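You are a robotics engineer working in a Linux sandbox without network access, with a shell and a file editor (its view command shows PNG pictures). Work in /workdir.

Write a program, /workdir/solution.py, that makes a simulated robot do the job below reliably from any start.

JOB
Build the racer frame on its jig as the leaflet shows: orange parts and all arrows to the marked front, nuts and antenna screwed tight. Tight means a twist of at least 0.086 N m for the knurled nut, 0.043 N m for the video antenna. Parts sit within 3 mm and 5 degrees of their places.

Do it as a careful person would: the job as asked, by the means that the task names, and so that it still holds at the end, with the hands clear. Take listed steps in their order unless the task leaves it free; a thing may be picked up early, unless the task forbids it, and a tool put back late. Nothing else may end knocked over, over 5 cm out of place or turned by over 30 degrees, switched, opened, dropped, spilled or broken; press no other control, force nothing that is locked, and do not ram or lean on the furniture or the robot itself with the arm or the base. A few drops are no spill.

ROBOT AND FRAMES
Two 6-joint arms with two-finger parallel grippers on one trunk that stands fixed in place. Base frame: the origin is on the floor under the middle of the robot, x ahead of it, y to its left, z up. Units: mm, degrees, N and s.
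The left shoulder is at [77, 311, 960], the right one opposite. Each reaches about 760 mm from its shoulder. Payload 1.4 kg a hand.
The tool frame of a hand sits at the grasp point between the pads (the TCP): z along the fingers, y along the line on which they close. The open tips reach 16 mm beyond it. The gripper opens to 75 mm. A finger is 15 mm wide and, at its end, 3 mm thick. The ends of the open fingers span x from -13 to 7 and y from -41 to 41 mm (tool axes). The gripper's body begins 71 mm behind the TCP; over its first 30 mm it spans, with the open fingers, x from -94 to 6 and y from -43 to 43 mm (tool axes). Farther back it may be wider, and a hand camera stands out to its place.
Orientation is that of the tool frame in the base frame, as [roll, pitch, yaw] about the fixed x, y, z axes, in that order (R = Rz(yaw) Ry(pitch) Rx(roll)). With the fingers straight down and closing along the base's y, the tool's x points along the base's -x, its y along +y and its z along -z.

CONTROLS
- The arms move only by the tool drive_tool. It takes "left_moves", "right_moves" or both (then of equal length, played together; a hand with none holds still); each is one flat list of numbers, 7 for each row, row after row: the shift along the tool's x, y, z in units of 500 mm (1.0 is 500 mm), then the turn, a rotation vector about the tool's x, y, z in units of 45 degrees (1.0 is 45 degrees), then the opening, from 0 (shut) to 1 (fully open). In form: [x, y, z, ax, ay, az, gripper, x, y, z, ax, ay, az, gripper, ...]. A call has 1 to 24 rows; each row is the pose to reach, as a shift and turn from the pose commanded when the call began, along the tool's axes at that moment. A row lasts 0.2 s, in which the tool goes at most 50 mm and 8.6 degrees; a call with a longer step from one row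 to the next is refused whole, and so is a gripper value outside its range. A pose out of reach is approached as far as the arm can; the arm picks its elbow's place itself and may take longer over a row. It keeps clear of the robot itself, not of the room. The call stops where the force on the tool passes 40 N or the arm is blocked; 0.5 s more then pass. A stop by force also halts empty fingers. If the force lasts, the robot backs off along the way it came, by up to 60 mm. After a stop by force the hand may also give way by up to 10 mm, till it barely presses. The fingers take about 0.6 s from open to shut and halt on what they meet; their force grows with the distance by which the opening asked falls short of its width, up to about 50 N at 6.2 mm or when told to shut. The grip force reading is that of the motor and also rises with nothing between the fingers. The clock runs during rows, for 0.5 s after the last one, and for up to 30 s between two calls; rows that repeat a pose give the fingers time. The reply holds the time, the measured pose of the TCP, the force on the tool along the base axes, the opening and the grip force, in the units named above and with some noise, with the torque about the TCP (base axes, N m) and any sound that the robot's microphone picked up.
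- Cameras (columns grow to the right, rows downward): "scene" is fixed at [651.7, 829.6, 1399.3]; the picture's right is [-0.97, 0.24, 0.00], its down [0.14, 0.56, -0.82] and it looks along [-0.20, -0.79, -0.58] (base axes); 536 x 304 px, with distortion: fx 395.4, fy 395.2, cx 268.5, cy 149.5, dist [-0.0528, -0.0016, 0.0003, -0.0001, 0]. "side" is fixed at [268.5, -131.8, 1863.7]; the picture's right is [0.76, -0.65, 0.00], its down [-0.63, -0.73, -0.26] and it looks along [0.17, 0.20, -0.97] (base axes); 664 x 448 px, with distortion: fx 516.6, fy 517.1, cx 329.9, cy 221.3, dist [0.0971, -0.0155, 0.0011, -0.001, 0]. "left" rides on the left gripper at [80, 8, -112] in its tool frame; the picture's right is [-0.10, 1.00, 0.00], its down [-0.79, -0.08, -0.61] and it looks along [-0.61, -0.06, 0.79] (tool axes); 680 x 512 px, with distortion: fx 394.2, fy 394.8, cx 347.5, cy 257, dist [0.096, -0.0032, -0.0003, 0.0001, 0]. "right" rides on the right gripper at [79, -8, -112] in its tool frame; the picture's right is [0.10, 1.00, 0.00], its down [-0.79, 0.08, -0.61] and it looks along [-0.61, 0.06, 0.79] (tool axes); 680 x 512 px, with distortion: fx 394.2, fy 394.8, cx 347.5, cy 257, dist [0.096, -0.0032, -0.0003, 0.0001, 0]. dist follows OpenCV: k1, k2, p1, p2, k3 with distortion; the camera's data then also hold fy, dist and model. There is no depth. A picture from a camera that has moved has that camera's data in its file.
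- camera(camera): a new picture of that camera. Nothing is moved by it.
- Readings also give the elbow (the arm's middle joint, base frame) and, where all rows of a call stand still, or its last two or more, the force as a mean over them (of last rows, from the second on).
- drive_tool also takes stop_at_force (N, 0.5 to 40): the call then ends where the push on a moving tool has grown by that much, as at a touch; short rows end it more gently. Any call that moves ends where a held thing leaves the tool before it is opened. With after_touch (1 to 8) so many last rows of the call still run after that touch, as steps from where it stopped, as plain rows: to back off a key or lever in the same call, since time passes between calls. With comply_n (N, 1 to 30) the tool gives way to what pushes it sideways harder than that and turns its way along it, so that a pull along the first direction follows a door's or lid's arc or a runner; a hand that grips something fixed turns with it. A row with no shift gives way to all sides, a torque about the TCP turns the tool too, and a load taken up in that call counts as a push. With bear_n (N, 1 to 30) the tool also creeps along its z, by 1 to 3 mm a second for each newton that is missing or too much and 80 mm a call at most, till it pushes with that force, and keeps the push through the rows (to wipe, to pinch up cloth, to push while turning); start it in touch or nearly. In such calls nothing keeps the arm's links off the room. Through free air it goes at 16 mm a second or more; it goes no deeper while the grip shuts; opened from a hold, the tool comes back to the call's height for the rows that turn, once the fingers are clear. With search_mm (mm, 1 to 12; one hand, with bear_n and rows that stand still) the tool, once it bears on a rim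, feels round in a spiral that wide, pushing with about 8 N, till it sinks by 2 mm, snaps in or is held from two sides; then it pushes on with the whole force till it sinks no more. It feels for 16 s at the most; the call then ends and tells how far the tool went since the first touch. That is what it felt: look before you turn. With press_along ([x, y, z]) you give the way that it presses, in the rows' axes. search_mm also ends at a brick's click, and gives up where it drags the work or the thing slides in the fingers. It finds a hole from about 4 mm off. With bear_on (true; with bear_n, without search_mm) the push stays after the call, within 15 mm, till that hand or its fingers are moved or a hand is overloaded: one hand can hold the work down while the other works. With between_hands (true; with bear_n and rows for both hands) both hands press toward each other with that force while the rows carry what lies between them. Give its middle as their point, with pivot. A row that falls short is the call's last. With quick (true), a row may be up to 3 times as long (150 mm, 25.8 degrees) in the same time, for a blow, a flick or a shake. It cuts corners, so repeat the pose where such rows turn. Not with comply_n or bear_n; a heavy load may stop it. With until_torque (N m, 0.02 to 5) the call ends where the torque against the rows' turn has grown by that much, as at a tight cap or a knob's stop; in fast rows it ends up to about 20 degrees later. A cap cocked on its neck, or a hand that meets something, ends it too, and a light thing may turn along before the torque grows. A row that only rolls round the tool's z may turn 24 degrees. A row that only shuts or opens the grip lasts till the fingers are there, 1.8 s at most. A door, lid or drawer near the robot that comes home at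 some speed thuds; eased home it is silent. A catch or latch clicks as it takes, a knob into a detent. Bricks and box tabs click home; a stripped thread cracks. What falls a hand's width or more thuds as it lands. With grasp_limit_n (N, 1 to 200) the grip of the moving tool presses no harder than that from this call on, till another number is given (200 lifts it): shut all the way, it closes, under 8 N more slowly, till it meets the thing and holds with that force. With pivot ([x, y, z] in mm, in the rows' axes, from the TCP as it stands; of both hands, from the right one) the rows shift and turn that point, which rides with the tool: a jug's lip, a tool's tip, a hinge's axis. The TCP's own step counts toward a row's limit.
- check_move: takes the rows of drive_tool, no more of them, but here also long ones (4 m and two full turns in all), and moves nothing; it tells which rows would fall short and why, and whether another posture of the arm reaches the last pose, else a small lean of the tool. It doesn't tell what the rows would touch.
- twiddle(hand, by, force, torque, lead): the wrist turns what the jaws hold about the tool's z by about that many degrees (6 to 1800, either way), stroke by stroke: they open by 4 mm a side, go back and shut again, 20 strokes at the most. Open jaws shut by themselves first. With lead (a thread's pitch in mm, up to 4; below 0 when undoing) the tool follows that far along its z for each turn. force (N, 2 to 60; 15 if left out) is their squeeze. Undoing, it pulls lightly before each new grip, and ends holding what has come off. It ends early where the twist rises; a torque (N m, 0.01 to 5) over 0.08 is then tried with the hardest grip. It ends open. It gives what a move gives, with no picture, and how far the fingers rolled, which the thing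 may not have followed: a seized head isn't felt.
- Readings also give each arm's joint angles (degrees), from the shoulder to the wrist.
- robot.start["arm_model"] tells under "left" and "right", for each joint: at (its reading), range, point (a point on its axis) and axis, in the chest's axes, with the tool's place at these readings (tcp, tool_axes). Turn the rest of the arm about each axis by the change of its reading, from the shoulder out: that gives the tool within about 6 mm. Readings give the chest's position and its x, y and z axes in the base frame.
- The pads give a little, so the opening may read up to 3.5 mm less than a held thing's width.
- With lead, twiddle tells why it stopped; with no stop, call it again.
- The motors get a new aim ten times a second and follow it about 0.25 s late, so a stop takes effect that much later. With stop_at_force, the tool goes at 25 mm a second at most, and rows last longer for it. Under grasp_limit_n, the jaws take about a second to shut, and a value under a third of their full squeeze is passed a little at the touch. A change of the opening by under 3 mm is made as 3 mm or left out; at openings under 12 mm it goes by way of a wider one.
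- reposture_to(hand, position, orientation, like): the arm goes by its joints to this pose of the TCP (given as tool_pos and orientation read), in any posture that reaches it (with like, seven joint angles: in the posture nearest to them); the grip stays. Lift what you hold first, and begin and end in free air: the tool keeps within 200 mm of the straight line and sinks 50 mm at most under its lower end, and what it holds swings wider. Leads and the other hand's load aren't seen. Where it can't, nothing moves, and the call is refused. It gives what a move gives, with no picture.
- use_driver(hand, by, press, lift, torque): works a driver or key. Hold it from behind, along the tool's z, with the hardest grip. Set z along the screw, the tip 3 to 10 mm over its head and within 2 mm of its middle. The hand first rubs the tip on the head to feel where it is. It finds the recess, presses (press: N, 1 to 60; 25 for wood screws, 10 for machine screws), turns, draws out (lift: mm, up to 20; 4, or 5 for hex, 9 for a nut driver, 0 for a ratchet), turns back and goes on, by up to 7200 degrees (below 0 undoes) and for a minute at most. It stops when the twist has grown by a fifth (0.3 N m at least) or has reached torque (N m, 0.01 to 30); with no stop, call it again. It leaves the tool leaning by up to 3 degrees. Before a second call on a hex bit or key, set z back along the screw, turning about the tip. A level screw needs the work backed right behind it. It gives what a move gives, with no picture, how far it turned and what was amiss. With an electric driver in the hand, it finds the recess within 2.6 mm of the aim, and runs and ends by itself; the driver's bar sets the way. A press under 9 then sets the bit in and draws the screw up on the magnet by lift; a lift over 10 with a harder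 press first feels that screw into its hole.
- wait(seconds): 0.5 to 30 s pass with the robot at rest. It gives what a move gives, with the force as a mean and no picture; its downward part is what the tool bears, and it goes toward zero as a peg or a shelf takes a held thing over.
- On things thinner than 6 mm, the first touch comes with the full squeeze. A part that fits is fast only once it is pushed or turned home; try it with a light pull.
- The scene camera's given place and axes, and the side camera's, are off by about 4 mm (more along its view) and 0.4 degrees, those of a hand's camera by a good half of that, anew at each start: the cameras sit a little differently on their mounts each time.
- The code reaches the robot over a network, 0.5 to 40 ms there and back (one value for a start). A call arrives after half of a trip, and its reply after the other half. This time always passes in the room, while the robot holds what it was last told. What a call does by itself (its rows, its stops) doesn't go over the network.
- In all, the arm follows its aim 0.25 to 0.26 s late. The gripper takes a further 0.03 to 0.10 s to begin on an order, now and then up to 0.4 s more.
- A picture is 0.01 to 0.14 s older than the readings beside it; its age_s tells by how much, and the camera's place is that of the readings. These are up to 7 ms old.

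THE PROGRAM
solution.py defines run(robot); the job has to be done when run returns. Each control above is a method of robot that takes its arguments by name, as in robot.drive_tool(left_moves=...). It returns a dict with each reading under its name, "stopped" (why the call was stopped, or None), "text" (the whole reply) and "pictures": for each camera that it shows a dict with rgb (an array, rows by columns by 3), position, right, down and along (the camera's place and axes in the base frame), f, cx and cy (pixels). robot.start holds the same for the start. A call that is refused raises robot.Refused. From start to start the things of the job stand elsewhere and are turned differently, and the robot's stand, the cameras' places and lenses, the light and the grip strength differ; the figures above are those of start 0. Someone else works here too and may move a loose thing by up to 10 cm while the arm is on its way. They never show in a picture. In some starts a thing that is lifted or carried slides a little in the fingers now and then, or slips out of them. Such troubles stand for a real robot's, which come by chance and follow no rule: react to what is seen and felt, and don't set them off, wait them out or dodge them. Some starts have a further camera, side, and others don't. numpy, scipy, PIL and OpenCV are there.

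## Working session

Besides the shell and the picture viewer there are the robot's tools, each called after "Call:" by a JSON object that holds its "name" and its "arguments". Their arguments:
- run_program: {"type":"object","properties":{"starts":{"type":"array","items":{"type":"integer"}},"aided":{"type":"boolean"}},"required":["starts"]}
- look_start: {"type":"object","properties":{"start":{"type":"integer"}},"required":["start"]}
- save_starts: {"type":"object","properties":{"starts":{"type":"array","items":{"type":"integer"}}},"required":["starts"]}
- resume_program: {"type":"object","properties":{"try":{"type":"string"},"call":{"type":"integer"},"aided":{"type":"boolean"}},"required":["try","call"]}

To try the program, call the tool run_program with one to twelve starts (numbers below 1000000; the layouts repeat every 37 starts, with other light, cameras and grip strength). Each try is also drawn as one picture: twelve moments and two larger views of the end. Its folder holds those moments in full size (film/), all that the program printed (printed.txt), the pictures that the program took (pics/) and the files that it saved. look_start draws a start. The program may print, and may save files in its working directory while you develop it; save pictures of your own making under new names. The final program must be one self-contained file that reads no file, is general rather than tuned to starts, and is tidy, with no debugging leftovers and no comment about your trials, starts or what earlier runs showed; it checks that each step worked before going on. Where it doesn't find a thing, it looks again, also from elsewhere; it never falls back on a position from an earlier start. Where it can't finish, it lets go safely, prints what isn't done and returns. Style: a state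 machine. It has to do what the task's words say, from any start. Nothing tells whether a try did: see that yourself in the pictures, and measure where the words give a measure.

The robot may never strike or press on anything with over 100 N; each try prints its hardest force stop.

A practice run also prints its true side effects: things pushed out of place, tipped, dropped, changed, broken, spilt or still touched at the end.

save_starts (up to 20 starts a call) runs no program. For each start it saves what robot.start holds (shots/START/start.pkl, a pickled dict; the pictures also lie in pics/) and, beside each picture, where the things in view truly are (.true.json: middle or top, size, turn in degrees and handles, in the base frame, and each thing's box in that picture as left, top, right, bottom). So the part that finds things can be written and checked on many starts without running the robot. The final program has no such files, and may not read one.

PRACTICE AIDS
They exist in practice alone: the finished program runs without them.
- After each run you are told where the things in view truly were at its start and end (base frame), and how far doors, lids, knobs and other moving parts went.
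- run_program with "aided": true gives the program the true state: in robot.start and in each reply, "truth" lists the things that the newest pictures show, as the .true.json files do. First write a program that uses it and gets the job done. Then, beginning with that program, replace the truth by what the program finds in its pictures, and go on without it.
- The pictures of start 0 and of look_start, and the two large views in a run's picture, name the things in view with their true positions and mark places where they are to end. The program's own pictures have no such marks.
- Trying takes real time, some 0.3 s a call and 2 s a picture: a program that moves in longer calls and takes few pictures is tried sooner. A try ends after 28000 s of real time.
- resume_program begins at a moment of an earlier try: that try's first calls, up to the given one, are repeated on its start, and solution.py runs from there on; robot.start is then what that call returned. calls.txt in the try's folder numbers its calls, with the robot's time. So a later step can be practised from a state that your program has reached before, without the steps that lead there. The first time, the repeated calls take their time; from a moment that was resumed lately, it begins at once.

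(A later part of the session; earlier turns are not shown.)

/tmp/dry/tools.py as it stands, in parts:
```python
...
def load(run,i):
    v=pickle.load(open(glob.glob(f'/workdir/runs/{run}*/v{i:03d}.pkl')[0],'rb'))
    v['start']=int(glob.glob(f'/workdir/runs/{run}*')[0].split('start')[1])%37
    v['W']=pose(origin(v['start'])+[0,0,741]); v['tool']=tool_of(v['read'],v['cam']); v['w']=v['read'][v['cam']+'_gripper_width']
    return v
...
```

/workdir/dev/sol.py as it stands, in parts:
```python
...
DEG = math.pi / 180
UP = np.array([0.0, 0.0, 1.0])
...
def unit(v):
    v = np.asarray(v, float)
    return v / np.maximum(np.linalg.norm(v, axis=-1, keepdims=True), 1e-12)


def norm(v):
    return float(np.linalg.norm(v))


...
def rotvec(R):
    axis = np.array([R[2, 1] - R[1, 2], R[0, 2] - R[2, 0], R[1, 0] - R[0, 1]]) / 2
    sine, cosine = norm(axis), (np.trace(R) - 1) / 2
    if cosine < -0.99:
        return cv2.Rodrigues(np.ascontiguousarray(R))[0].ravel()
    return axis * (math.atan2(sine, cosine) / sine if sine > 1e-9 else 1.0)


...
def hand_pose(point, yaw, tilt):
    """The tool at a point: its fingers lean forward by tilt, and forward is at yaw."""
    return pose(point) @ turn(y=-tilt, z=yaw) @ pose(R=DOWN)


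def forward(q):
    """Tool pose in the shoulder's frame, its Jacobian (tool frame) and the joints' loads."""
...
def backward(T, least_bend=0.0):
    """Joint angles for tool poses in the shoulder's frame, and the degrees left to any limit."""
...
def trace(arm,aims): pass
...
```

```bash
cd /workdir && cat > dev/an_glide3.py <<'E'
import pickle,glob,numpy as np,sys
sys.path.insert(0,'/workdir/dev')
from sol import *
np.set_printoptions(precision=2,suppress=True,linewidth=170)
tilts={420:10,500:22,570:33}
rows=[]
for f in glob.glob('runs/025_*/glide.pkl'):
    L=pickle.load(open(f,'rb'))
    for hand in ('left','right'):
      for dist in tilts:
        T=hand_pose((dist,0,-110),0,tilts[dist]);q=backward(T)[0];P=T[:3,:3]@forward(q)[1][:3]*DEG
        seq=[(m,r) for m,d,h,r in L if h==hand and d==dist]
        allerr=np.vstack([r[:,6:] for m,r in seq])
        for m,r in seq:
            if m in 'A':
                e=r[:,6:]@P.T   # cartesian lag
                rows.append((e[-1],e[-2],e[:-1].mean(0),allerr.mean(0)@P.T,dist))
for ax,n in ((0,'radial'),(1,'side'),(2,'z')):
    y=np.array([r[0][ax] for r in rows]);X=np.array([[1,r[1][ax],r[2][ax],r[3][ax]] for r in rows])
    for cols in ([0],[0,1],[0,2],[0,1,2],[0,3],[0,1,2,3]):
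        w=np.linalg.lstsq(X[:,cols],y,rcond=None)[0];print(n,cols,w,'sd',(y-X[:,cols]@w).std().round(2))
E
python3 dev/an_glide3.py
```

```text
radial [0] [0.39] sd 0.8
radial [0, 1] [0.46 0.27] sd 0.76
radial [0, 2] [0.41 0.29] sd 0.76
radial [0, 1, 2] [0.44 0.16 0.15] sd 0.75
radial [0, 3] [0.46 0.58] sd 0.76
radial [0, 1, 2, 3] [0.48 0.17 0.02 0.38] sd 0.74
side [0] [-0.01] sd 0.79
side [0, 1] [0.04 0.81] sd 0.56
side [0, 2] [0.02 0.68] sd 0.63
side [0, 1, 2] [ 0.05  0.96 -0.17] sd 0.55
side [0, 3] [0.06 0.9 ] sd 0.7
side [0, 1, 2, 3] [ 0.06  0.94 -0.24  0.28] sd 0.55
z [0] [2.54] sd 1.46
z [0, 1] [2.35 0.46] sd 1.2
z [0, 2] [2.14 0.46] sd 1.23
z [0, 1, 2] [2.28 0.36 0.12] sd 1.19
z [0, 3] [2.01 0.52] sd 1.43
z [0, 1, 2, 3] [2.25 0.36 0.11 0.04] sd 1.19
```

```bash
cd /workdir && cat > dev/fr2.py <<'E'
import json,glob,numpy as np,sys
sys.path.insert(0,'/workdir/dev')
from sol import *
np.set_printoptions(precision=2,suppress=True,linewidth=200)
rows=[]
for f in glob.glob('/workdir/runs/024_*/trace.txt'):
  for hand in ('left','right'):
    R=[json.loads(l) for l in open(f)];R=[r for r in R if r[1]==hand]
    def lag(r):
        A,B=forward(np.array(r[2][-1]))[0],forward(np.array(r[3]))[0];u=unit(B[:3,3]*[1,1,0]);v=np.cross(UP,u);M=np.array([u,v,UP])
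        return np.r_[M@(B[:3,3]-A[:3,3]),M@rotvec(B[:3,:3]@A[:3,:3].T)/DEG],A,B
    for p,r in zip(R,R[1:]):
        if len(r[2])==2 and r[7] and r[0]-p[0]==3 and len(p[2])>2:
            e0,A0,B0=lag(p);e1,A1,B1=lag(r)
            if -10<A1[2,3]-A0[2,3]<-3 and norm(e0[:2])<4: rows.append((e0,e1,norm(B1[:2,3])))
print(len(rows))
E0=np.array([r[0] for r in rows]);E1=np.array([r[1] for r in rows]);d=np.array([r[2] for r in rows])
for ax,n in enumerate('radial side z roll pitch yaw'.split()):
    X=np.c_[np.ones(len(d)),E0[:,ax]];w=np.linalg.lstsq(X,E1[:,ax],rcond=None)[0]
    print(n,'pre',E0[:,ax].mean().round(2),E0[:,ax].std().round(2),'post',E1[:,ax].mean().round(2),E1[:,ax].std().round(2),w,(E1[:,ax]-X@w).std().round(2))
for lo,hi in((300,440),(440,520),(520,700)):
    m=(d>lo)&(d<hi);print(lo,hi,m.sum(),E1[m].mean(0),E1[m].std(0))
E
python3 dev/fr2.py
```

```text
162
radial pre -1.05 1.02 post -0.47 1.13 [0.3  0.74] 0.84
side pre -0.16 1.02 post -0.25 1.15 [-0.1   0.93] 0.65
z pre -1.57 2.37 post 0.94 2.11 [1.86 0.59] 1.59
roll pre -0.02 0.24 post -0.01 0.27 [0.01 1.01] 0.12
pitch pre 0.32 0.36 post 0.12 0.35 [-0.13  0.78] 0.22
yaw pre -0.02 0.15 post -0.03 0.17 [-0.01  0.71] 0.13
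300 440 20 [ 0.06 -0.26  1.67 -0.02 -0.1  -0.02] [0.76 0.58 0.66 0.15 0.19 0.1 ]
440 520 33 [-0.   -0.23  1.51  0.   -0.07 -0.03] [0.82 0.86 1.84 0.18 0.27 0.17]
520 700 109 [-0.72 -0.25  0.64 -0.01  0.22 -0.03] [1.19 1.3  2.28 0.31 0.36 0.18]
```

```bash
cd /workdir && cat dev/g.sh; grep -E '^\[(7[4-9][0-9]|8[0-3][0-9]) ' runs/024_start31/log.txt | grep -E 'gauge|TROUB|STATE|PLAN|SEATED|first turn|REPLY|stopped|not eng|TRUTH|jumped|gripped' | cut -c1-260
```

```text
# g.sh RUN START from to [width] [pattern]
awk -F'[][ ]' -v a=$3 -v b=$4 '$2>=a && $2<=b' /workdir/runs/$1_start$2/log.txt | grep "${6:-gauge\|engaged\|off\|film}" | cut -c1-${5:-150} | sed 's/  */ /g'
[745 789] gripped knurled nut 13.10 for 15
[747 790] STATE choose wall 2123 cpu 208
[747 790] TRUTH bottom -0.0,-0.5,-0.1,-0d; orange 2.0,-2.2,-0.3,0d; orange 2.2,2.2,-0.4,-1d; blue m -2.1,1.2,-0.1,-0d; blue m -2.1,-2.1,-0.1,-1d; arm cl -0.1,-0.4,-0.2,-0d; top pl 0.2,-0.4,-0.2,-0d; speed  3.1,2.1,1.3,8d tilt0/4; flight 0.4,-0.0,-0.3,0d; camer
[747 790] PLAN knurled nut cost 1.8 left G[-3.2 -3.2 16.8] held > y15t30 seat rel 4.3
[747 790] STATE mount wall 2124 cpu 208
[752 800]   gauge 9.50 [-0.18 -1.81 14.64] worst 1.82 frame [ 0.01  0.13  0.05  0.02 -0.02  0.05] True
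[758 805]   gauge 9.50 [0.18 0.41 3.94] worst 0.45 frame [-0.02  0.02  0.04  0.   -0.02  0.01] True
[758 805]   gauge 9.50 [0.18 0.41 3.94] worst 0.45 frame [0. 0. 0. 0. 0. 0.] True
[761 806]   gauge 9.50 [ 1.56 -0.16  0.42] worst 1.57 frame [-0.01  0.17 -0.04  0.02  0.03  0.02] True
[761 806]   gauge 9.50 [ 1.56 -0.16  0.42] worst 1.57 frame [-0.01  0.17 -0.04  0.02  0.03  0.02] True
[761 806] not engaged
[765 809]   gauge 9.50 [0.01 0.48 2.04] worst 0.48 frame [-0.21 -0.05  0.1   0.06  0.02  0.02] True
[765 809]   gauge 9.50 [0.01 0.48 2.04] worst 0.48 frame [0. 0. 0. 0. 0. 0.] True
[768 810]   gauge 9.50 [ 0.54  0.27 -0.54] worst 0.60 frame [ 0.03  0.05  0.16 -0.01 -0.02  0.02] True
[768 810]   gauge 9.50 [ 0.54  0.27 -0.54] worst 0.60 frame [ 0.03  0.05  0.16 -0.01 -0.02  0.02] True
[771 812]   gauge 9.50 [ 0.23  0.33 -2.4 ] worst 0.40 frame [-0.07 -0.09  0.15 -0.06 -0.05 -0.06] True
[771 812]   gauge 9.50 [ 0.23  0.33 -2.4 ] worst 0.40 frame [-0.07 -0.09  0.15 -0.06 -0.05 -0.06] True
[774 814]   gauge 9.50 [ 0.12  0.4  -3.95] worst 0.42 frame [ 0.04  0.2  -0.07  0.04 -0.04  0.01] True
[774 814]   gauge 9.50 [ 0.12  0.4  -3.95] worst 0.42 frame [ 0.04  0.2  -0.07  0.04 -0.04  0.01] True
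[775 820] first turn -95
[778 826] STATE check wall 2195 cpu 215
[779 826] SEATED knurled nut [-0.03  0.46  3.68  0.18 -0.26  0.01] frame [-0.33  0.09  0.09  0.19 -0.02 -0.02] 0.94
[779 826] STATE screw wall 2197 cpu 216
[782 834]   REPLY drive_tool left hand out of reach, approached as far as the arm can: row 10 (row 10: joint 4 at its end (1 is at the shoulder); short by 23.0 mm and 9.0 degrees)
[782 834] stopped left None [  3.22 -34.32  -9.45   0.17  -0.01   0.17]
[784 837]   REPLY drive_tool left hand out of reach, approached as far as the arm can: row 3 (row 3: joint 4 at its end (1 is at the shoulder); short by 3.0 mm and 2.0 degrees)
[784 837] stopped left None [ -0.12 -22.75  -9.18   0.15  -0.01   0.13]
[784 837] TROUBLE the hand ran into something
[784 837] STATE recover wall 2206 cpu 220
[786 838] STATE choose wall 2209 cpu 220
[786 838] TRUTH bottom -1.5,0.3,-0.1,-0d; orange 1.8,-1.5,-0.9,0d; orange 1.5,2.8,-0.6,0d; blue m -3.1,1.5,0.3,-1d; blue m -3.3,-1.1,0.0,1d tilt0/2; arm cl 0.3,-0.3,0.2,1d; top pl -1.6,0.6,-0.4,-0d; speed  0.5,0.0,1.7,8d tilt0/6; flight -0.5,-1.1,-0.3,-1d; cam
[786 838] STATE check wall 2209 cpu 220
[787 838] SEATED knurled nut [0.17 0.07 3.53 0.04 0.19 0.08] frame [-1.45 -0.07 -0.11 -0.24 -0.26 -0.3 ] 0.86
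[787 838] STATE screw wall 2210 cpu 221
[791 853]   REPLY drive_tool left hand out of reach, approached as far as the arm can: row 10 (row 10: joint 4 at its end (1 is at the shoulder); short by 5.0 mm and 3.0 degrees)
[791 853] stopped left None [ -3.35 -15.59  -8.72   0.11  -0.     0.09]
[793 855]   REPLY drive_tool left hand out of reach, approached as far as the arm can: row 3 (row 3: joint 4 at its end (1 is at the shoulder); short by 4.0 mm and 2.0 degrees)
[793 855] stopped left None [-6.11 -6.77 -8.09  0.08 -0.    0.05]
[793 855] TROUBLE the hand ran into something
[793 855] STATE recover wall 2221 cpu 223
[795 856] STATE choose wall 2223 cpu 224
[795 856] TRUTH bottom -0.4,1.4,-0.2,0d; orange 3.1,-1.2,-0.2,1d; orange 2.8,3.4,-0.0,1d; blue m -1.7,2.7,-0.2,-0d; blue m -2.2,-0.8,-0.1,-0d; arm cl 0.5,0.7,0.4,1d; top pl -0.4,1.2,0.0,-0d; speed  1.1,2.2,2.3,9d tilt0/6; flight 0.4,0.3,0.3,-1d; camera -0.1,0.
[795 856] STATE check wall 2223 cpu 224
[796 856] SEATED knurled nut [ 0.39 -0.26  4.14 -0.14  0.01  0.2 ] frame [-0.65  1.34 -0.06  0.05  0.31  0.07] 0.93
[796 856] STATE screw wall 2225 cpu 224
[800 870]   REPLY drive_tool left hand out of reach, approached as far as the arm can: row 10 (row 10: joint 4 at its end (1 is at the shoulder); short by 14.0 mm and 6.0 degrees)
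[800 870] stopped left None [  1.46 -26.    -9.17   0.15  -0.     0.13]
[801 870]   jumped bottom plate 0.33 0.52 [-8.22  2.56 -6.44  0.55  1.17 -0.06]
[801 870]   jumped orange motor arm 0.29 0.59 [ 8.79  2.83 -3.83 -0.96 -3.76  2.4 ]
[801 870]   jumped knurled nut 0.35 0.85 [-7.26  0.14 -7.5  -2.23  1.64  1.07]
[802 873]   REPLY drive_tool left hand out of reach, approached as far as the arm can: row 3 (row 3: joint 4 at its end (1 is at the shoulder); short by 4.0 mm and 2.0 degrees)
[802 873] stopped left None [ -3.72 -13.03  -5.79   0.11  -0.     0.09]
[802 873] TROUBLE the hand ran into something
[802 873] STATE recover wall 2238 cpu 228
[804 875]   jumped knurled nut 0.50 0.89 [ 4.74 -1.83  9.01  1.54 -0.63  0.84]
[804 875] STATE choose wall 2240 cpu 228
[804 875] TRUTH bottom -6.3,4.4,-8.1,-0d; orange 0.7,-3.1,-5.4,3d tilt0/7; orange 1.8,4.8,-1.2,0d; blue m -2.7,2.7,-0.7,-1d; blue m -1.4,-0.8,-0.3,-2d; arm cl 0.2,1.4,-0.1,-0d; top pl -0.6,1.0,-0.5,-1d; speed  -0.7,4.5,1.4,6d tilt0/8; flight 0.2,0.8,-0.1,-1d; 
[804 875] STATE check wall 2240 cpu 228
[805 875] SEATED knurled nut [ 5.98 -1.83 12.38 -1.74 -0.55  1.45] frame [-6.6   6.69 -8.35  1.75  1.43 -0.09] 0.86
[805 875] TROUBLE the knurled nut does not sit on its pins
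[805 875] STATE recover wall 2241 cpu 229
[807 877] STATE choose wall 2243 cpu 229
[807 877] TRUTH bottom -5.7,5.7,-8.4,0d tilt0/2; orange 2.1,-2.2,-5.0,1d tilt0/7; orange 2.2,5.8,-1.2,0d; blue m -2.3,3.6,-1.3,-1d; blue m -1.1,0.3,-0.9,-1d; arm cl 0.5,2.4,-0.3,-0d; top pl -0.2,1.7,-0.8,-0d; speed  -0.3,5.6,1.2,6d tilt0/8; flight 0.6,1.8,-0.4
[807 877] PLAN knurled nut cost 4.2 left G[-4.1  0.  18.6] y-14t28 open 28 > y15t29 seat rel 10.8
[807 877] STATE fetch wall 2245 cpu 232
[809 884]   jumped bottom plate 0.40 0.61 [ 14.73  -8.02   2.59 -10.47 -13.48  -0.98]
[809 884]   jumped blue motor arm 0.29 0.78 [-4.85 11.28 -5.76 15.89  4.61  0.99]
[809 884]   jumped tail mount 0.26 0.67 [-11.93   4.53  -4.43  10.74  15.22   1.02]
[826 904] gripped knurled nut 14.00 for 15
[828 905]   jumped blue motor arm 0.33 0.56 [ -5.18   1.31 -10.69  -1.44  11.18   2.54]
[828 905]   jumped camera cage 0.36 0.50 [-4.39  4.74  7.23  3.27 -1.32  2.86]
[828 905] STATE choose wall 2274 cpu 236
[828 905] TRUTH bottom 6.9,-0.7,-12.7,-1d tilt2/16; orange 10.3,-7.0,-10.8,1d tilt4/4; orange 4.7,2.4,-1.6,-2d tilt3/5; blue m 1.0,-3.5,-1.2,3d tilt4/5; blue m 3.7,-6.7,-4.8,-3d tilt3/3; arm cl 7.5,-3.3,-6.6,-2d tilt3/5; top pl 6.0,-2.4,-5.9,-2d tilt4/5; speed
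[828 905] PLAN knurled nut cost 3.4 left G[-3.8 -0.9 18. ] held > y-30t43 seat rel 8.3
[828 905] STATE mount wall 2275 cpu 236
[834 916]   jumped top plate 0.32 0.52 [ 6.57 -4.45  6.22  1.53  0.26 -6.56]
[834 916]   jumped blue motor arm 0.29 0.56 [-6.59  6.88  3.15  4.99 -3.9  -2.26]
[834 916]   jumped top plate 0.32 0.69 [ 8.56 -6.43  4.1  -1.25 -2.77  2.83]
[837 921]   jumped top plate 0.36 0.84 [-9.08  0.8  -5.04 -0.69 -5.19 -2.45]
[837 921]   jumped camera cage 0.22 0.60 [-0.75  4.96 -1.36 -3.55  2.2  -7.4 ]
[837 921]   jumped blue motor arm 0.36 0.62 [-11.73 -11.27   2.74  -4.86  -3.6   -9.47]
[837 921]   jumped arm clamp 0.32 0.81 [-7.92  3.29  6.   -1.45  3.65 -7.92]
[837 921]   jumped tail mount 0.35 0.74 [-5.57  2.13  2.96 -0.37  0.36 -5.81]
[837 921]   gauge 9.50 [ 2.55 -2.71  0.1 ] worst 3.72 frame [-2.06  0.04  1.79 -0.39  0.93 -0.25] False
```

```bash
cd /workdir && grep -h -E 'TROUBLE' runs/024_start*/log.txt | sed 's/^\[[0-9 ]*\] //' | sort | uniq -c | sort -rn; for s in 0 2 3 10 11 16 31 34; do echo "== $s"; grep -E 'left the tool|slipped|jumped' runs/024_start$s/log.txt | cut -c1-170 | head -8; done
```

```text
     33 TROUBLE the hand was stopped on its way
     26 TROUBLE there is no way to bring the blue motor arm to its place
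     13 TROUBLE the hand ran into something
     12 TROUBLE there is no way to bring the orange motor arm to its place
      4 TROUBLE there is no way to bring the knurled nut to its place
      2 TROUBLE the knurled nut ran into something
      1 TROUBLE the knurled nut does not sit on its pins
      1 TROUBLE the knurled nut does not go onto its pins
      1 TROUBLE the flight controller does not go onto its pins
      1 TROUBLE the camera cage does not sit on its pins
      1 TROUBLE the blue motor arm does not go onto its pins
== 0
[109 157]   REPLY drive_tool stopped in row 6 (left hand): the held thing left the tool; the commanded pose is now the measured one
[109 157] stopped left stopped in row 6 (left hand): the held thing left the tool; the commanded pose is now the measured one [ 113.2    85.01 -123.29    0.17    0.01    
[131 191]   jumped orange motor arm 0.21 0.63 [ -4.79 -12.08   1.81   1.35  -0.79  -9.99]
[885 958]   jumped arm clamp 0.20 0.51 [  1.57  -3.74   2.76   3.48   6.17 -13.11]
[912 989]   jumped arm clamp 0.33 0.74 [ 0.34  5.6  16.   -5.38 -0.09  4.9 ]
== 2
== 3
[73 106]   jumped blue motor arm 0.38 0.64 [ 1.93 -0.81 -0.5  -1.86 -3.73 -1.57]
[294 286]   REPLY drive_tool stopped in row 12 (left hand): the held thing left the tool; the commanded pose is now the measured one
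[294 286] stopped left stopped in row 12 (left hand): the held thing left the tool; the commanded pose is now the measured one [ 31.29  20.02 -45.38   0.19   0.03   0.26]
[476 491]   jumped orange motor arm 0.57 0.70 [ 0.78  0.6   1.17 -5.94 -0.03 -1.17]
[538 554]   jumped orange motor arm 0.48 0.59 [ 1.57 -0.25  2.87 -0.45  3.19  0.34]
[960 989]   jumped bottom plate 0.44 0.59 [-3.39  0.56  0.08  1.61  4.48  1.68]
[967 1004]   jumped bottom plate 0.44 0.58 [ 4.32 -0.66 -0.99 -0.59 -5.18 -0.09]
[967 1004]   jumped orange motor arm 0.29 0.68 [ 2.16 -3.97 11.13  1.38 -7.02 -2.27]
== 10
== 11
[274 342]   REPLY drive_tool stopped in row 7 (left hand): the held thing left the tool; the commanded pose is now the measured one
[274 342] stopped left stopped in row 7 (left hand): the held thing left the tool; the commanded pose is now the measured one [ 32.65 100.04 -13.82  -0.66  -0.13  -1.71]
== 16
[481 587]   jumped flight controller 0.25 0.58 [ 2.1  -4.14  8.89  0.26  8.13 -2.17]
[481 587]   jumped camera cage 0.40 0.54 [ 5.17 -0.77 -0.15 -1.11 12.   -0.72]
[481 587]   jumped camera cage 0.59 0.73 [-2.74 -0.18 -8.31  0.57 11.95  0.76]
[538 636]   jumped flight controller 0.34 0.75 [-1.18  7.53 -4.82 -1.55  0.72  0.  ]
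== 31
[682 702]   jumped speed controller 0.26 0.69 [4.65 5.17 3.21 3.07 8.71 2.08]
[801 870]   jumped bottom plate 0.33 0.52 [-8.22  2.56 -6.44  0.55  1.17 -0.06]
[801 870]   jumped orange motor arm 0.29 0.59 [ 8.79  2.83 -3.83 -0.96 -3.76  2.4 ]
[801 870]   jumped knurled nut 0.35 0.85 [-7.26  0.14 -7.5  -2.23  1.64  1.07]
[804 875]   jumped knurled nut 0.50 0.89 [ 4.74 -1.83  9.01  1.54 -0.63  0.84]
[809 884]   jumped bottom plate 0.40 0.61 [ 14.73  -8.02   2.59 -10.47 -13.48  -0.98]
[809 884]   jumped blue motor arm 0.29 0.78 [-4.85 11.28 -5.76 15.89  4.61  0.99]
[809 884]   jumped tail mount 0.26 0.67 [-11.93   4.53  -4.43  10.74  15.22   1.02]
== 34
[125 166]   jumped tail mount 0.29 0.73 [ -1.81  -4.94 -10.73  -5.93   0.93  -2.39]
[483 536]   jumped camera cage 0.44 0.70 [-1.23  0.91 -2.48  3.05 -0.77 -2.73]
```

```bash
cd /workdir && cat src/30_vision.py; sed -n '/^class Shape/,$p' src/10_geom.py; sed -n 1,58p src/20_models.py
```

```text
# ---------------------------------------------------------------- pictures

def thin(rows, most):
    return rows if len(rows) <= most else rows[np.linspace(0, len(rows) - 1, most).astype(int)]


def colour_maps(rgb):
    """For each colour, how well each pixel's hue and saturation go with it (0 to 255)."""
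    hue, saturation, _ = cv2.split(cv2.cvtColor(rgb, cv2.COLOR_RGB2HSV_FULL))
    hues, saturations = (np.arange(256) * 360 / 256 + 30) % 360 - 30, np.arange(256) / 255
    bands = (((10, 16, 27, 32), (0.5, 0.64, 2, 3)), ((190, 203, 232, 242), (0.2, 0.35, 2, 3)),
             ((242, 255, 305, 329), (0.22, 0.36, 2, 3)), ((95, 112, 160, 175), (0.26, 0.38, 2, 3)),
             ((-25, -12, 10, 16), (0.22, 0.42, 2, 3)), ((28, 32, 48, 58), (0.46, 0.6, 2, 3)),
             ((-50, -40, 340, 350), (-2, -1, 0.17, 0.3)), ((-50, -40, 340, 350), (-2, -1, 0.24, 0.38)),
             ((50, 75, 170, 190), (0.06, 0.12, 0.3, 0.4)), ((23, 29, 46, 58), (0.16, 0.26, 0.52, 0.64)))
    maps = []
    for pair in bands:
        tables = (np.interp(x, band, (0, 255, 255, 0)).astype(np.uint8) for x, band in zip((hues, saturations), pair))
        maps.append(cv2.min(*(cv2.LUT(channel, table) for channel, table in zip((hue, saturation), tables))))
    maps[GREY] = cv2.min(maps[GREY], 255 - maps[MAT])
    return np.array(maps)


class Guess:
    """A pose in the camera's frame, to be fitted to the picture within a doubt (covariance).

    After the fit, share tells how much of its outline the picture shows, tint how well
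    the colours agree, and exposed how much of it should be in sight at all.
    """

    def __init__(self, shape, T, doubt):
        self.shape = shape
        self.T = self.prior = T
        self.cov = self.doubt = doubt
        self.edges, self.spots = shape.edges[:0], shape.spots[:0]
        self.share = self.tint = self.exposed = 0.0
        self.evidence = None

    @property
    def quality(self):
        return self.share + 0.4 * self.tint


def facing(edges, T):
    """The edge rows of a thing at T (camera frame) that are turned to the camera."""
    sight = unit(edges[:, :3] - inv(T)[:3, 3])
    front1, front2 = ((sight * edges[:, k:k + 3]).sum(1) < 0 for k in (6, 9))
    keep = np.where(edges[:, 12] > 0, front1 != front2, front1 | front2)
    return edges[keep & (np.abs((sight * edges[:, 3:6]).sum(1)) < 0.985)]


def facing_spots(spots, T):
    return spots[(unit(spots[:, :3] - inv(T)[:3, 3]) * spots[:, 3:6]).sum(1) < -0.12]


class View:
    """One picture with its lens, and the means to find edge models in it."""

    BINS = 8

    def __init__(self, picture):
        self.rgb = np.ascontiguousarray(picture["rgb"])
        self.height, self.width = self.rgb.shape[:2]
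        self.focal = np.array([picture["f"], picture.get("fy", picture["f"])])
        self.centre = np.array([picture["cx"], picture["cy"]])
        self.dist = np.asarray(picture.get("dist", np.zeros(5)), float)
        axes = np.column_stack([picture["right"], picture["down"], picture["along"]])
        u, _, vt = np.linalg.svd(axes)
        self.given = pose(picture["position"], u @ vt)
        self.smooth = cv2.GaussianBlur(self.rgb.astype(np.float32), (0, 0), 0.7)
        self.fingers, self.balls = [], np.zeros((0, 4))
        self._maps = {}
        self._colours = None
        steps = np.linalg.norm(self.smooth[2::3, 2::3] - self.smooth[:-2:3, :-2:3], axis=2)
        self.grain = max(1.0, float(np.percentile(steps, 35)))

    def project(self, points):
        depth = np.maximum(points[..., 2], 1.0)
        x, y = np.clip(points[..., 0] / depth, -2, 2), np.clip(points[..., 1] / depth, -2, 2)
        k1, k2, p1, p2 = self.dist[:4]
        r = x * x + y * y
        gain = 1 + r * (k1 + k2 * r)
        u = x * gain + 2 * p1 * x * y + p2 * (r + 2 * x * x)
        v = y * gain + 2 * p2 * x * y + p1 * (r + 2 * y * y)
        return np.stack([u, v], -1) * self.focal + self.centre

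    def rays(self, pixels):
        K = np.array([[self.focal[0], 0, self.centre[0]], [0, self.focal[1], self.centre[1]], [0, 0, 1]])
        flat = cv2.undistortPoints(np.asarray(pixels, float).reshape(-1, 1, 2), K, self.dist)[:, 0]
        return np.column_stack([flat, np.ones(len(flat))])

    def within(self, points, border=4):
        uv = self.project(points)
        return ((points[..., 2] > 30) & (uv[..., 0] > border) & (uv[..., 0] < self.width - border)
                & (uv[..., 1] > border) & (uv[..., 1] < self.height - border))

    def uncovered(self, points, bodies):
        keep = self.within(points) & ~behind_balls(points, self.balls)
        keep[keep] = ~hidden(points[keep], self.fingers, 0.8)
        keep[keep] = ~hidden(points[keep], bodies)
        return keep

    def sight(self, guess, bodies):
        """Picks the edges and spots of a guess that this picture should show."""
        T = guess.T
        edges, spots = facing(guess.shape.edges, T), facing_spots(guess.shape.spots, T)
        rows = np.vstack([edges[:, :3], spots[:, :3]])
        own = self.within(apply(T, rows))
        if own.any():
            own = ~hidden(apply(T, rows), [(guess.shape, T)])
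        keep = own.copy()
        keep[own] = self.uncovered(apply(T, rows[own]), bodies)
        guess.edges, guess.spots = edges[keep[:len(edges)]], spots[keep[len(edges):]]
        guess.exposed = len(guess.edges) / max(1, own[:len(edges)].sum())

    def outline(self, edges, T):
        """Pixels of the edge rows, and their unit normals in the picture."""
        points = apply(T, edges[:, :3])
        uv = self.project(points)
        along = unit(self.project(points + 0.1 * edges[:, 3:6] @ T[:3, :3].T) - uv)
        return uv, along[:, ::-1] * [1, -1]

    def contrast(self, step, brightness):
        return step / (self.grain + 0.03 * brightness + 1.0)

    def edge_map(self, blur):
        """For each direction, how near each pixel is to such an edge; clutter counts less from afar."""
        if 0 not in self._maps:
            gx, gy = (cv2.Sobel(self.smooth, cv2.CV_32F, *d, scale=0.25) for d in ((1, 0), (0, 1)))
            ones = np.ones((1, 3), np.float32)
            xx, yy, xy = (cv2.transform(g, ones) for g in (gx * gx, gy * gy, gx * gy))
            size, angle = cv2.cartToPolar(xx - yy, 2 * xy)
            strength = self.contrast(np.sqrt(size), cv2.transform(self.smooth, ones / 3))
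            strength = np.clip((strength - 1.2) / 3.5, 0, 1)
            maps = [strength * np.clip(np.cos(angle - np.float32(2 * math.pi * k / self.BINS)), 0, 1) ** 2
                    for k in range(self.BINS)]
            self._maps[0] = (255 * np.array(maps)).astype(np.uint8)
        if blur not in self._maps:
            disc = cv2.getStructuringElement(cv2.MORPH_ELLIPSE, (2 * blur - 1,) * 2)
            maps = np.array([cv2.blur(cv2.dilate(m, disc), (2 * blur + 1,) * 2) for m in self._maps[0]])
            if blur > 4:
                maps = np.clip(maps - np.float32(0.7) * maps.mean(0, dtype=np.float32), 0, 255).astype(np.uint8)
            self._maps[blur] = maps
        return self._maps[blur]

    def lookup(self, maps, layer, uv):
        u = np.clip(uv[..., 0] + 0.5, 0, self.width - 1).astype(np.int32)
        v = np.clip(uv[..., 1] + 0.5, 0, self.height - 1).astype(np.int32)
        return maps[layer, v, u] / np.float32(255)

    def layers(self, edges, T):
        normal = self.outline(edges, T)[1]
        return np.round(np.arctan2(normal[:, 1], normal[:, 0]) / math.pi * self.BINS).astype(int) % self.BINS

    def sweep(self, shape, T, shifts, blur):
        """Agreement with the picture of a thing at T, slid by each of some pixel shifts."""
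        edges, spots = thin(facing(shape.edges, T), 110), thin(facing_spots(shape.spots, T), 50)
        at_edges, at_spots = (self.project(apply(T, rows[:, :3])) + shifts[:, None] for rows in (edges, spots))
        return (self.lookup(self.edge_map(blur), self.layers(edges, T), at_edges).mean(1)
                + self.lookup(self.colours(), spots[:, 6].astype(int), at_spots).mean(1))

    def peaks(self, colour, radius, most):
        """The middles of the strongest patches of a colour that are about so many pixels wide."""
        small = cv2.resize(self.colours()[colour], None, fx=0.5, fy=0.5, interpolation=cv2.INTER_AREA)
        dense = cv2.GaussianBlur(small.astype(np.float32), (0, 0), max(0.7, radius / 4))
        size = 2 * max(1, int(radius / 2)) + 1
        v, u = np.nonzero((dense >= cv2.dilate(dense, np.ones((size, size)))) & (dense > 28))
        order = np.argsort(-dense[v, u])[:400]
        return self.distinct(2.0 * np.column_stack([u, v])[order] + 0.5, np.eye(2), radius, most).reshape(-1, 2)

    def scores(self, edges, spots, T, twists, blur):
        """Agreement with the picture of the poses T * twists."""
        w = twists[:, 3:]
        angle = np.linalg.norm(w, axis=1)[:, None, None] + 1e-9
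        K = np.cross(np.eye(3), w[:, None, :]) / angle
        R = (T[:3, :3] @ (np.eye(3) + np.sin(angle) * K + (1 - np.cos(angle)) * K @ K)).astype(np.float32)
        t = apply(T, twists[:, :3]).astype(np.float32)[:, None]

        def pixels(rows):
            return self.project(rows[:, :3].astype(np.float32) @ R.transpose(0, 2, 1) + t)

        score = self.lookup(self.edge_map(blur), self.layers(edges, T), pixels(edges)).mean(1)
        if len(spots):
            tint = self.lookup(self.colours(), spots[:, 6].astype(int), pixels(spots)).mean(1)
            score = score + tint * min(1, 0.15 * blur + 0.2)
        return score

    def search(self, edges, spots, T, cov, count=600, keep=3):
        """The best few poses within a covariance, from rounds of ever finer random tries."""
        cells = np.column_stack([self.project(apply(T, edges[:, :3])) // 9, self.layers(edges, T) // 2])
        sparse = thin(edges[np.sort(np.unique(cells, axis=0, return_index=True)[1])], 160)
        edges, spots = thin(edges, 160), thin(spots, 60)
        root = np.linalg.cholesky(cov)
        J = self.jacobian(edges, T, None).reshape(-1, 6)
        reach = math.sqrt(np.mean((J @ root) ** 2) * 6)
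        precision = J.T @ J / len(J)
        white = RNG.standard_normal((count, 6))
        white[0] = 0
        blurs = [b for b in (16, 8, 4, 2, 1) if b <= max(1, reach / 1.5)]
        for blur in blurs + [1]:
            value = np.concatenate([self.scores(sparse if blur > 4 else edges, spots, T, w @ root.T, blur)
                                    for w in np.array_split(white, 1 + len(white) // 600)])
            order = np.argsort(-value + 0.002 * (white ** 2).sum(1))
            best = self.distinct(white[order], root.T @ precision @ root, blur, 12)
            local = np.linalg.cholesky(np.linalg.inv(4 * np.eye(6) + 3 * root.T @ precision @ root / blur ** 2))
            white = np.vstack([best, np.repeat(best, 30, 0) + RNG.standard_normal((30 * len(best), 6)) @ local.T])
        return [T @ untwist(root @ w) for w in self.distinct(best, root.T @ precision @ root, 2, keep)]

    @staticmethod
    def distinct(ranked, metric, pixels, most):
        chosen = []
        while len(ranked) and len(chosen) < most:
            chosen.append(ranked[0])
            d = ranked - ranked[0]
            ranked = ranked[((d @ metric) * d).sum(1) > (0.7 * pixels) ** 2]
        return np.array(chosen)

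    def jacobian(self, edges, T, normal):
        """Pixel motion of the edge rows for a twist of T: along normals, or both ways."""
        if normal is None:
            return np.stack([self.jacobian(edges, T, np.tile(n, (len(edges), 1))) for n in np.eye(2)], 1)
        p = apply(T, edges[:, :3])
        depth = np.maximum(p[:, 2:], 1.0)
        g = np.column_stack([normal, -(normal * p[:, :2] / depth).sum(1)]) * self.focal[0] / depth @ T[:3, :3]
        return np.column_stack([g, np.cross(edges[:, :3], g)])

    def crossings(self, uv, normal, reach):
        """Where edges cross each normal within reach: offsets, and their strength (0 to 1)."""
        offsets = np.arange(-reach - 2, reach + 3)
        profile = 0
        for side in (-1.2, 0, 1.2):
            at = (uv + side * normal[:, ::-1] * [1, -1])[:, None] + offsets[:, None] * normal[:, None]
            profile = profile + cv2.remap(self.smooth, at.astype(np.float32), None, cv2.INTER_LINEAR,
                                          borderMode=cv2.BORDER_REPLICATE) / 3
        step = np.linalg.norm(profile[:, 2:] - profile[:, :-2], axis=2)
        a, b, c = step[:, :-2], step[:, 1:-1], step[:, 2:]
        strength = np.clip((self.contrast(b, profile[:, 2:-2].mean(2)) - 1.0) / 3.5, 0, 1)
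        strength *= (b >= a) & (b > c)
        return offsets[2:-2] + np.clip((c - a) / (2 * (2 * b - a - c) + 1e-6), -0.5, 0.5), strength

    def matches(self, edges, T, scale):
        """For each edge row: its normal, the way to the likeliest edge, and a weight."""
        uv, normal = self.outline(edges, T)
        offset, strength = self.crossings(uv, normal, int(2 * scale) + 2)
        weight = strength / (1 + (offset / scale) ** 2) ** 2
        i = np.arange(len(uv)), weight.argmax(1)
        offset, weight = offset[i], weight[i]
        if scale < 2 and len(uv) > 4:
            found = uv + offset[:, None] * normal
            rivals = cKDTree(uv).query(found, 4)[1]
            gaps = np.abs(((found[:, None] - uv[rivals]) * normal[rivals]).sum(2))
            parallel = np.abs((normal[rivals] * normal[:, None]).sum(2)) > 0.97
            close = np.linalg.norm(found[:, None] - uv[rivals], axis=2) < 4
            weight = weight * ~(parallel & close & (gaps < np.abs(offset)[:, None] - 0.4)).any(1)
        return normal, offset, weight

    def refine(self, guess, scales):
        """Moves a guess onto the picture's edges, against its prior."""
        edges = thin(guess.edges, 500)
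        if len(edges) < 6:
            return
        stiffness, trust = np.linalg.inv(guess.doubt), 4 / max(2.0, len(edges) / 80)
        for scale in scales:
            normal, offset, weight = self.matches(edges, guess.T, scale)
            strength = weight * (1 + (offset / scale) ** 2) ** 2
            J = self.jacobian(edges, guess.T, normal)
            away, step = twist(inv(guess.prior) @ guess.T), np.zeros(6)
            for _ in range(4):
                weight = trust * strength / (1 + ((offset - J @ step) / scale) ** 2) ** 2
                information = J.T @ (J * weight[:, None])
                step = np.linalg.solve(information + stiffness, J.T @ (weight * offset) - stiffness @ away)
            guess.T = guess.T @ untwist(step)
        guess.cov = np.linalg.inv(information + stiffness)
        guess.evidence = information, J.T @ (weight * (offset - J @ step))
        guess.share = float(np.mean(np.sqrt(strength) * (np.abs(offset - J @ step) < 1.1)))
        if len(guess.spots):
            uv = self.project(apply(guess.T, guess.spots[:, :3]))
            guess.tint = float(self.lookup(self.colours(), guess.spots[:, 6].astype(int), uv).mean())

    def testimony(self, guess):
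        """What a fit tells of its pose (information, pull), allowing for its edges' common bias."""
        points = apply(guess.T, guess.edges[:, :3])
        middle = points.mean(0)
        ray, distance = unit(middle), norm(middle)
        across = unit(np.cross([0, 1, 0], ray))
        axes = np.column_stack([across, np.cross(ray, across), ray])
        size = 1 + np.linalg.det(np.cov((points @ axes[:, :2]).T) + np.eye(2)) ** 0.25
        bias = 0.05 + 0.2 * distance / self.focal[0]
        common = spread(bias * np.array([1, 1, distance / size]), bias / size / DEG * np.array([1.5, 1.5, 0.7]))
        information, pull = (0.5 * part for part in guess.evidence)
        damping = np.linalg.inv(np.eye(6) + information @ carry(common, inv(guess.T) @ pose(middle, axes)))
        return damping @ information, damping @ pull

    def locate(self, guess, bodies, count=500, keep=2, cov=None):
        """Searches and fits a guess, within its own doubt or another covariance."""
        cov = guess.doubt if cov is None else cov
        if len(guess.edges) < 12:
            return guess
        tries = []
        for T in self.search(guess.edges, guess.spots, guess.T, cov, count, keep):
            trial = Guess(guess.shape, guess.T, cov)
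            trial.T, trial.edges, trial.spots, trial.exposed = T, guess.edges, guess.spots, guess.exposed
            if bodies is not None:
                self.sight(trial, bodies)
            self.refine(trial, (2.0, 1.2, 0.8))
            away = twist(inv(trial.prior) @ trial.T)
            tries.append((trial.quality - 0.002 * away @ np.linalg.solve(cov, away), trial))
        return max(tries, key=lambda t: t[0])[1]

    def colours(self):
        if self._colours is None:
            self._colours = colour_maps(self.smooth.astype(np.uint8))
        return self._colours
class Shape:
    """Sampled edges, coloured surface spots and convex solids of one rigid thing.

    An edge row holds its point, its direction, the normals of its two faces and whether
    it shows only in outline. A spot row holds its point, its normal and its colour.
    """

    def __init__(self, step=1.5):
        self.step = step
        self.edges = np.zeros((0, 13))
        self.spots = np.zeros((0, 7))
        self.solids = []

    def _sample(self, a, b, n1, n2, smooth, step):
        count = pieces(np.linalg.norm(b - a, axis=1), step or self.step)
        i = np.repeat(np.arange(len(a)), count)
        t = np.concatenate([(np.arange(c) + 0.5) / c for c in count])[:, None]
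        rows = np.column_stack([a[i] + (b - a)[i] * t, unit(b - a)[i], n1[i], n2[i], smooth[i]])
        self.edges = np.vstack([self.edges, rows])

    def loft(self, rings, colour=None, T=np.eye(4), step=None, convex=True):
        """A body through rings of equally many points, counter-clockwise from the last."""
        rings = apply(T, np.array(rings))
        ahead = np.roll(rings, -1, 1)
        sides = unit(np.cross(ahead[:-1] - rings[1:], ahead[1:] - rings[:-1]))
        caps = unit(np.cross(rings, ahead).sum(1))
        faces = np.concatenate([-caps[0] + 0 * sides[:1], sides, caps[-1] + 0 * sides[:1]])
        groups = ((rings, ahead, faces[:-1], faces[1:]),
                  (rings[:-1], rings[1:], np.roll(sides, 1, 1), sides))
        for group in groups:
            a, b, n1, n2 = (g.reshape(-1, 3) for g in group)
            self._sample(a, b, n1, n2, (n1 * n2).sum(1) > 0.6, step)
        if convex:
            self.lump(rings[:, ::max(1, rings.shape[1] // 12)].reshape(-1, 3))
        if colour is not None:
            self._cover(rings, ahead, sides, caps, colour, convex)

    def _cover(self, rings, ahead, sides, caps, colour, convex):
        a, b, c, d = (g.reshape(-1, 3) for g in (rings[:-1], ahead[:-1], rings[1:], ahead[1:]))
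        normals = sides.reshape(-1, 3)
        if convex:
            for ring, after, cap in ((rings[0], ahead[0], -caps[0]), (rings[-1], ahead[-1], caps[-1])):
                middle = ring * 0 + ring.mean(0)
                a, b, c, d = (np.vstack(p) for p in ((a, ring), (b, after), (c, middle), (d, middle)))
                normals = np.vstack([normals, ring * 0 + cap])
        area = np.linalg.norm(np.cross(d - a, c - b), axis=1) / 2
        count = int(np.clip(area.sum() / 14, 6, 200))
        i = np.searchsorted(np.cumsum(area), (np.arange(count) + 0.5) / count * area.sum())
        u, v = (0.15 + 0.7 * (np.arange(count)[:, None] * k % 1) for k in (0.7549, 0.5698))
        points = (a[i] * (1 - u) + b[i] * u) * (1 - v) + (c[i] * (1 - u) + d[i] * u) * v
        self.paint(points, colour, normals[i])

    def prism(self, outline, z0, z1, colour=None, bevel=0.0, **more):
        rings = [level(outline, z0), level(outline, z1)]
        if bevel:
            small = (outline - outline.mean(0)) * (1 - 2 * bevel / np.ptp(outline, axis=0)) + outline.mean(0)
            rings = [level(small, z0), level(outline, z0 + bevel), level(outline, z1 - bevel), level(small, z1)]
        self.loft(rings, colour, **more)

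    def lathe(self, profile, colour=None, at=(0, 0), n=24, **more):
        self.loft([level(circle(r, n, at), z) for r, z in profile], colour, **more)

    def line(self, outline, z, T=np.eye(4), step=None):
        """A closed line on a face that looks along z: a print, a hole's rim."""
        a = apply(T, level(outline, z))
        normal = a * 0 + T[:3, 2]
        self._sample(a, np.roll(a, -1, 0), normal, normal, np.zeros(len(a)), step)

    def add(self, other, T):
        """Takes in another shape, placed at T."""
        self.edges = np.vstack([self.edges, move_edges(other.edges, T)])
        self.spots = np.vstack([self.spots, move_spots(other.spots, T)])
        for solid in other.solids:
            self.lump(apply(T, solid.points))

    def cloud(self, solids=None, step=2.5):
        """Points all over the solids' faces, about that far apart."""
        points = []
        for solid in solids or self.solids:
            for corners in solid.points[ConvexHull(solid.points).simplices]:
                lengths = np.linalg.norm(corners - np.roll(corners, 1, 0), axis=1)
                a, b, c = np.roll(corners, 1 - int(lengths.argmin()), 0)
                u, v = (g.reshape(-1, 1) for g in np.meshgrid(
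                    *(np.linspace(0, 1, 2 + int(2 * n / step)) for n in (lengths.min(), lengths.max()))))
                points.append((a * (1 - u) + b * u) * (1 - v) + c * v)
        points = np.vstack(points)
        return points[np.unique(np.round(points / step), axis=0, return_index=True)[1]]

    def lump(self, points):
        self.solids.append(Solid(np.asarray(points, float)))

    def slab(self, outline, z0, z1):
        self.lump(np.vstack([level(outline, z0), level(outline, z1)]))

    def paint(self, points, colour, normal=UP):
        rows = np.column_stack([points, points * 0 + normal, np.full(len(points), colour)])
        self.spots = np.vstack([self.spots, rows])

    def fill(self, outline, z, colour, step=4.0):
        """Colours the inside of an outline on a level face."""
        lo, hi = outline.min(0), outline.max(0)
        grid = itertools.product(*(np.arange(a + step / 3, b, step) for a, b in zip(lo, hi)))
        contour = outline.astype(np.float32)
        inside = [p for p in grid if cv2.pointPolygonTest(contour, p, True) > step / 5]
        self.paint(level(np.array(inside), z), colour)


def move_edges(edges, T):
    R = T[:3, :3].T
    return np.column_stack([apply(T, edges[:, :3]), edges[:, 3:6] @ R, edges[:, 6:9] @ R,
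                            edges[:, 9:12] @ R, edges[:, 12]])


def move_spots(spots, T):
    return np.column_stack([apply(T, spots[:, :3]), spots[:, 3:6] @ T[:3, :3].T, spots[:, 6]])


def hidden(points, bodies, margin=-0.3):
    """Which points (camera frame) lie behind a solid of the bodies [(shape, pose), ...]."""
    out = np.zeros(len(points), bool)
    distance = np.linalg.norm(points, axis=1)
    rays = points / distance[:, None]
    for shape, T in bodies if len(points) else ():
        local, eye = apply(inv(T), points), inv(T)[:3, 3]
        centres = apply(T, [s.centre for s in shape.solids])
        along = rays @ centres.T
        radii = np.array([s.radius for s in shape.solids]) + max(margin, 0)
        near = ((centres ** 2).sum(1) - along ** 2 < radii ** 2) & (along - radii < distance[:, None])
        for k in np.flatnonzero(near.any(0)):
            i = np.flatnonzero(near[:, k] & ~out)
            planes = shape.solids[k].planes
            here = local[i] @ planes[:, :3].T + planes[:, 3] - margin
            there = planes[:, :3] @ eye + planes[:, 3] - margin
            t = here / (here - there + 1e-9)
            enter = np.where(here > 0, np.where(there > 0, 2, t), 0).max(1)
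            leave = np.where((there > 0) & (here <= 0), t, 1).min(1)
            out[i] = enter < leave
    return out


def behind_balls(points, balls):
    """Which points (camera frame) lie behind one of the balls (rows of middle and radius)."""
    distance = np.linalg.norm(points, axis=-1, keepdims=True)
    along = points / distance @ balls[:, :3].T
    return (((balls[:, :3] ** 2).sum(1) - along ** 2 < balls[:, 3] ** 2) & (along > 0) & (along < distance)).any(-1)


# ---------------------------------------------------------------- the things

ORANGE, BLUE, PURPLE, GREEN, RED, GOLD, GREY, WHITE, MAT, WOOD = range(10)
CORNERS = np.array([(1, 1), (-1, 1), (-1, -1), (1, -1)])
INNER, OUTER = 15.25, 28
RAILS = ([(-154.6, 93.9, y, 8) for y in (195.75, 277.53)]
         + [(10, 100, y + side * 13, 8) for y in (-163, -267) for side in (1, -1)]
         + [(-51, -19, y + side * INNER, 7) for y in (-163, -239) for side in (1, -1)])
PEG = (-35, -300)


def arrow(tip, neck, tail, wide, narrow):
    return np.array([(tip, 0), (neck, -wide), (neck, -narrow), (tail, -narrow),
                     (tail, narrow), (neck, narrow), (neck, wide)])


def board_shape():
    s = Shape(2)
    s.prism(oblong(-179.46, 119.44, -339.34, 339.18, 6.95), -11, 0, step=9)
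    s.fill(oblong(-178, 118, -338, 338), 0, WOOD, 30)
    s.paint(level(np.array([(x, y) for x in (-200, 135) for y in range(-330, 340, 30)]
                           + [(x, y) for y in (-360, 360) for x in range(-180, 130, 20)]), -11), MAT)
    for corner in CORNERS:
        s.prism(circle(10.93, 24, corner * 80), 0, 19.77, WHITE)
    for end in (turn(), turn(z=180)):
        wall, side, top = 72.73, 20.78, 19.84
        s.prism(oblong(wall, 77.7, -side, side), 0, top, WHITE, T=end, step=3)
        cheek = oblong(52.26, wall, 15.5, side)
        for outline in (cheek, cheek[::-1] * [1, -1]):
            s.prism(outline, 0, top, T=end, step=3)
    s.slab(oblong(-72, 72, -15, 15), 0, 18)
    for x0, x1, y, top in RAILS:
        s.prism(oblong(x0, x1, y - 4, y + 4), 0, top, step=6)
    s.slab(circle(1.5, 6, PEG), 0, 7)
    return s


def base_shape():
    s = Shape(1.5)
    outline = softened(quartered([(72.6, 13.08), (72.51, 15.4), (66, 15.69), (50, 15.01), (40.45, 14.41), (35.88, 35.34), (22.56, 36.56), (10.18, 20.38)]))
    s.prism(outline, 18, 20, convex=False)
    s.fill(outline, 20, GREY, 8)
    s.line(arrow(-69.75, -63.28, -58.44, 5.44, 2.0), 20)
    s.slab(oblong(-72, 72, -15, 15), 18, 20)
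    s.slab(oblong(-30, 30, -21, 21), 18, 20)
    for x in (1, -1):
        s.slab(np.vstack([circle(8, 8, (x * OUTER, y)) for y in (OUTER, -OUTER)]), 18, 20)
    for corner in CORNERS:
        thick, thin_pin = 1.99, 1.49
        s.lathe([(thick, 20), (thick, 60.34), (1.07, 62.47)], at=corner * OUTER, n=12, step=2)
        s.lathe([(thin_pin, 20), (thin_pin, 47.58), (0.82, 49.43)], at=corner * INNER, n=12, step=2)
    return s


def finger_shape(side):
    """The finger on the tool's +y or -y side, with its pad at y = 0."""
```

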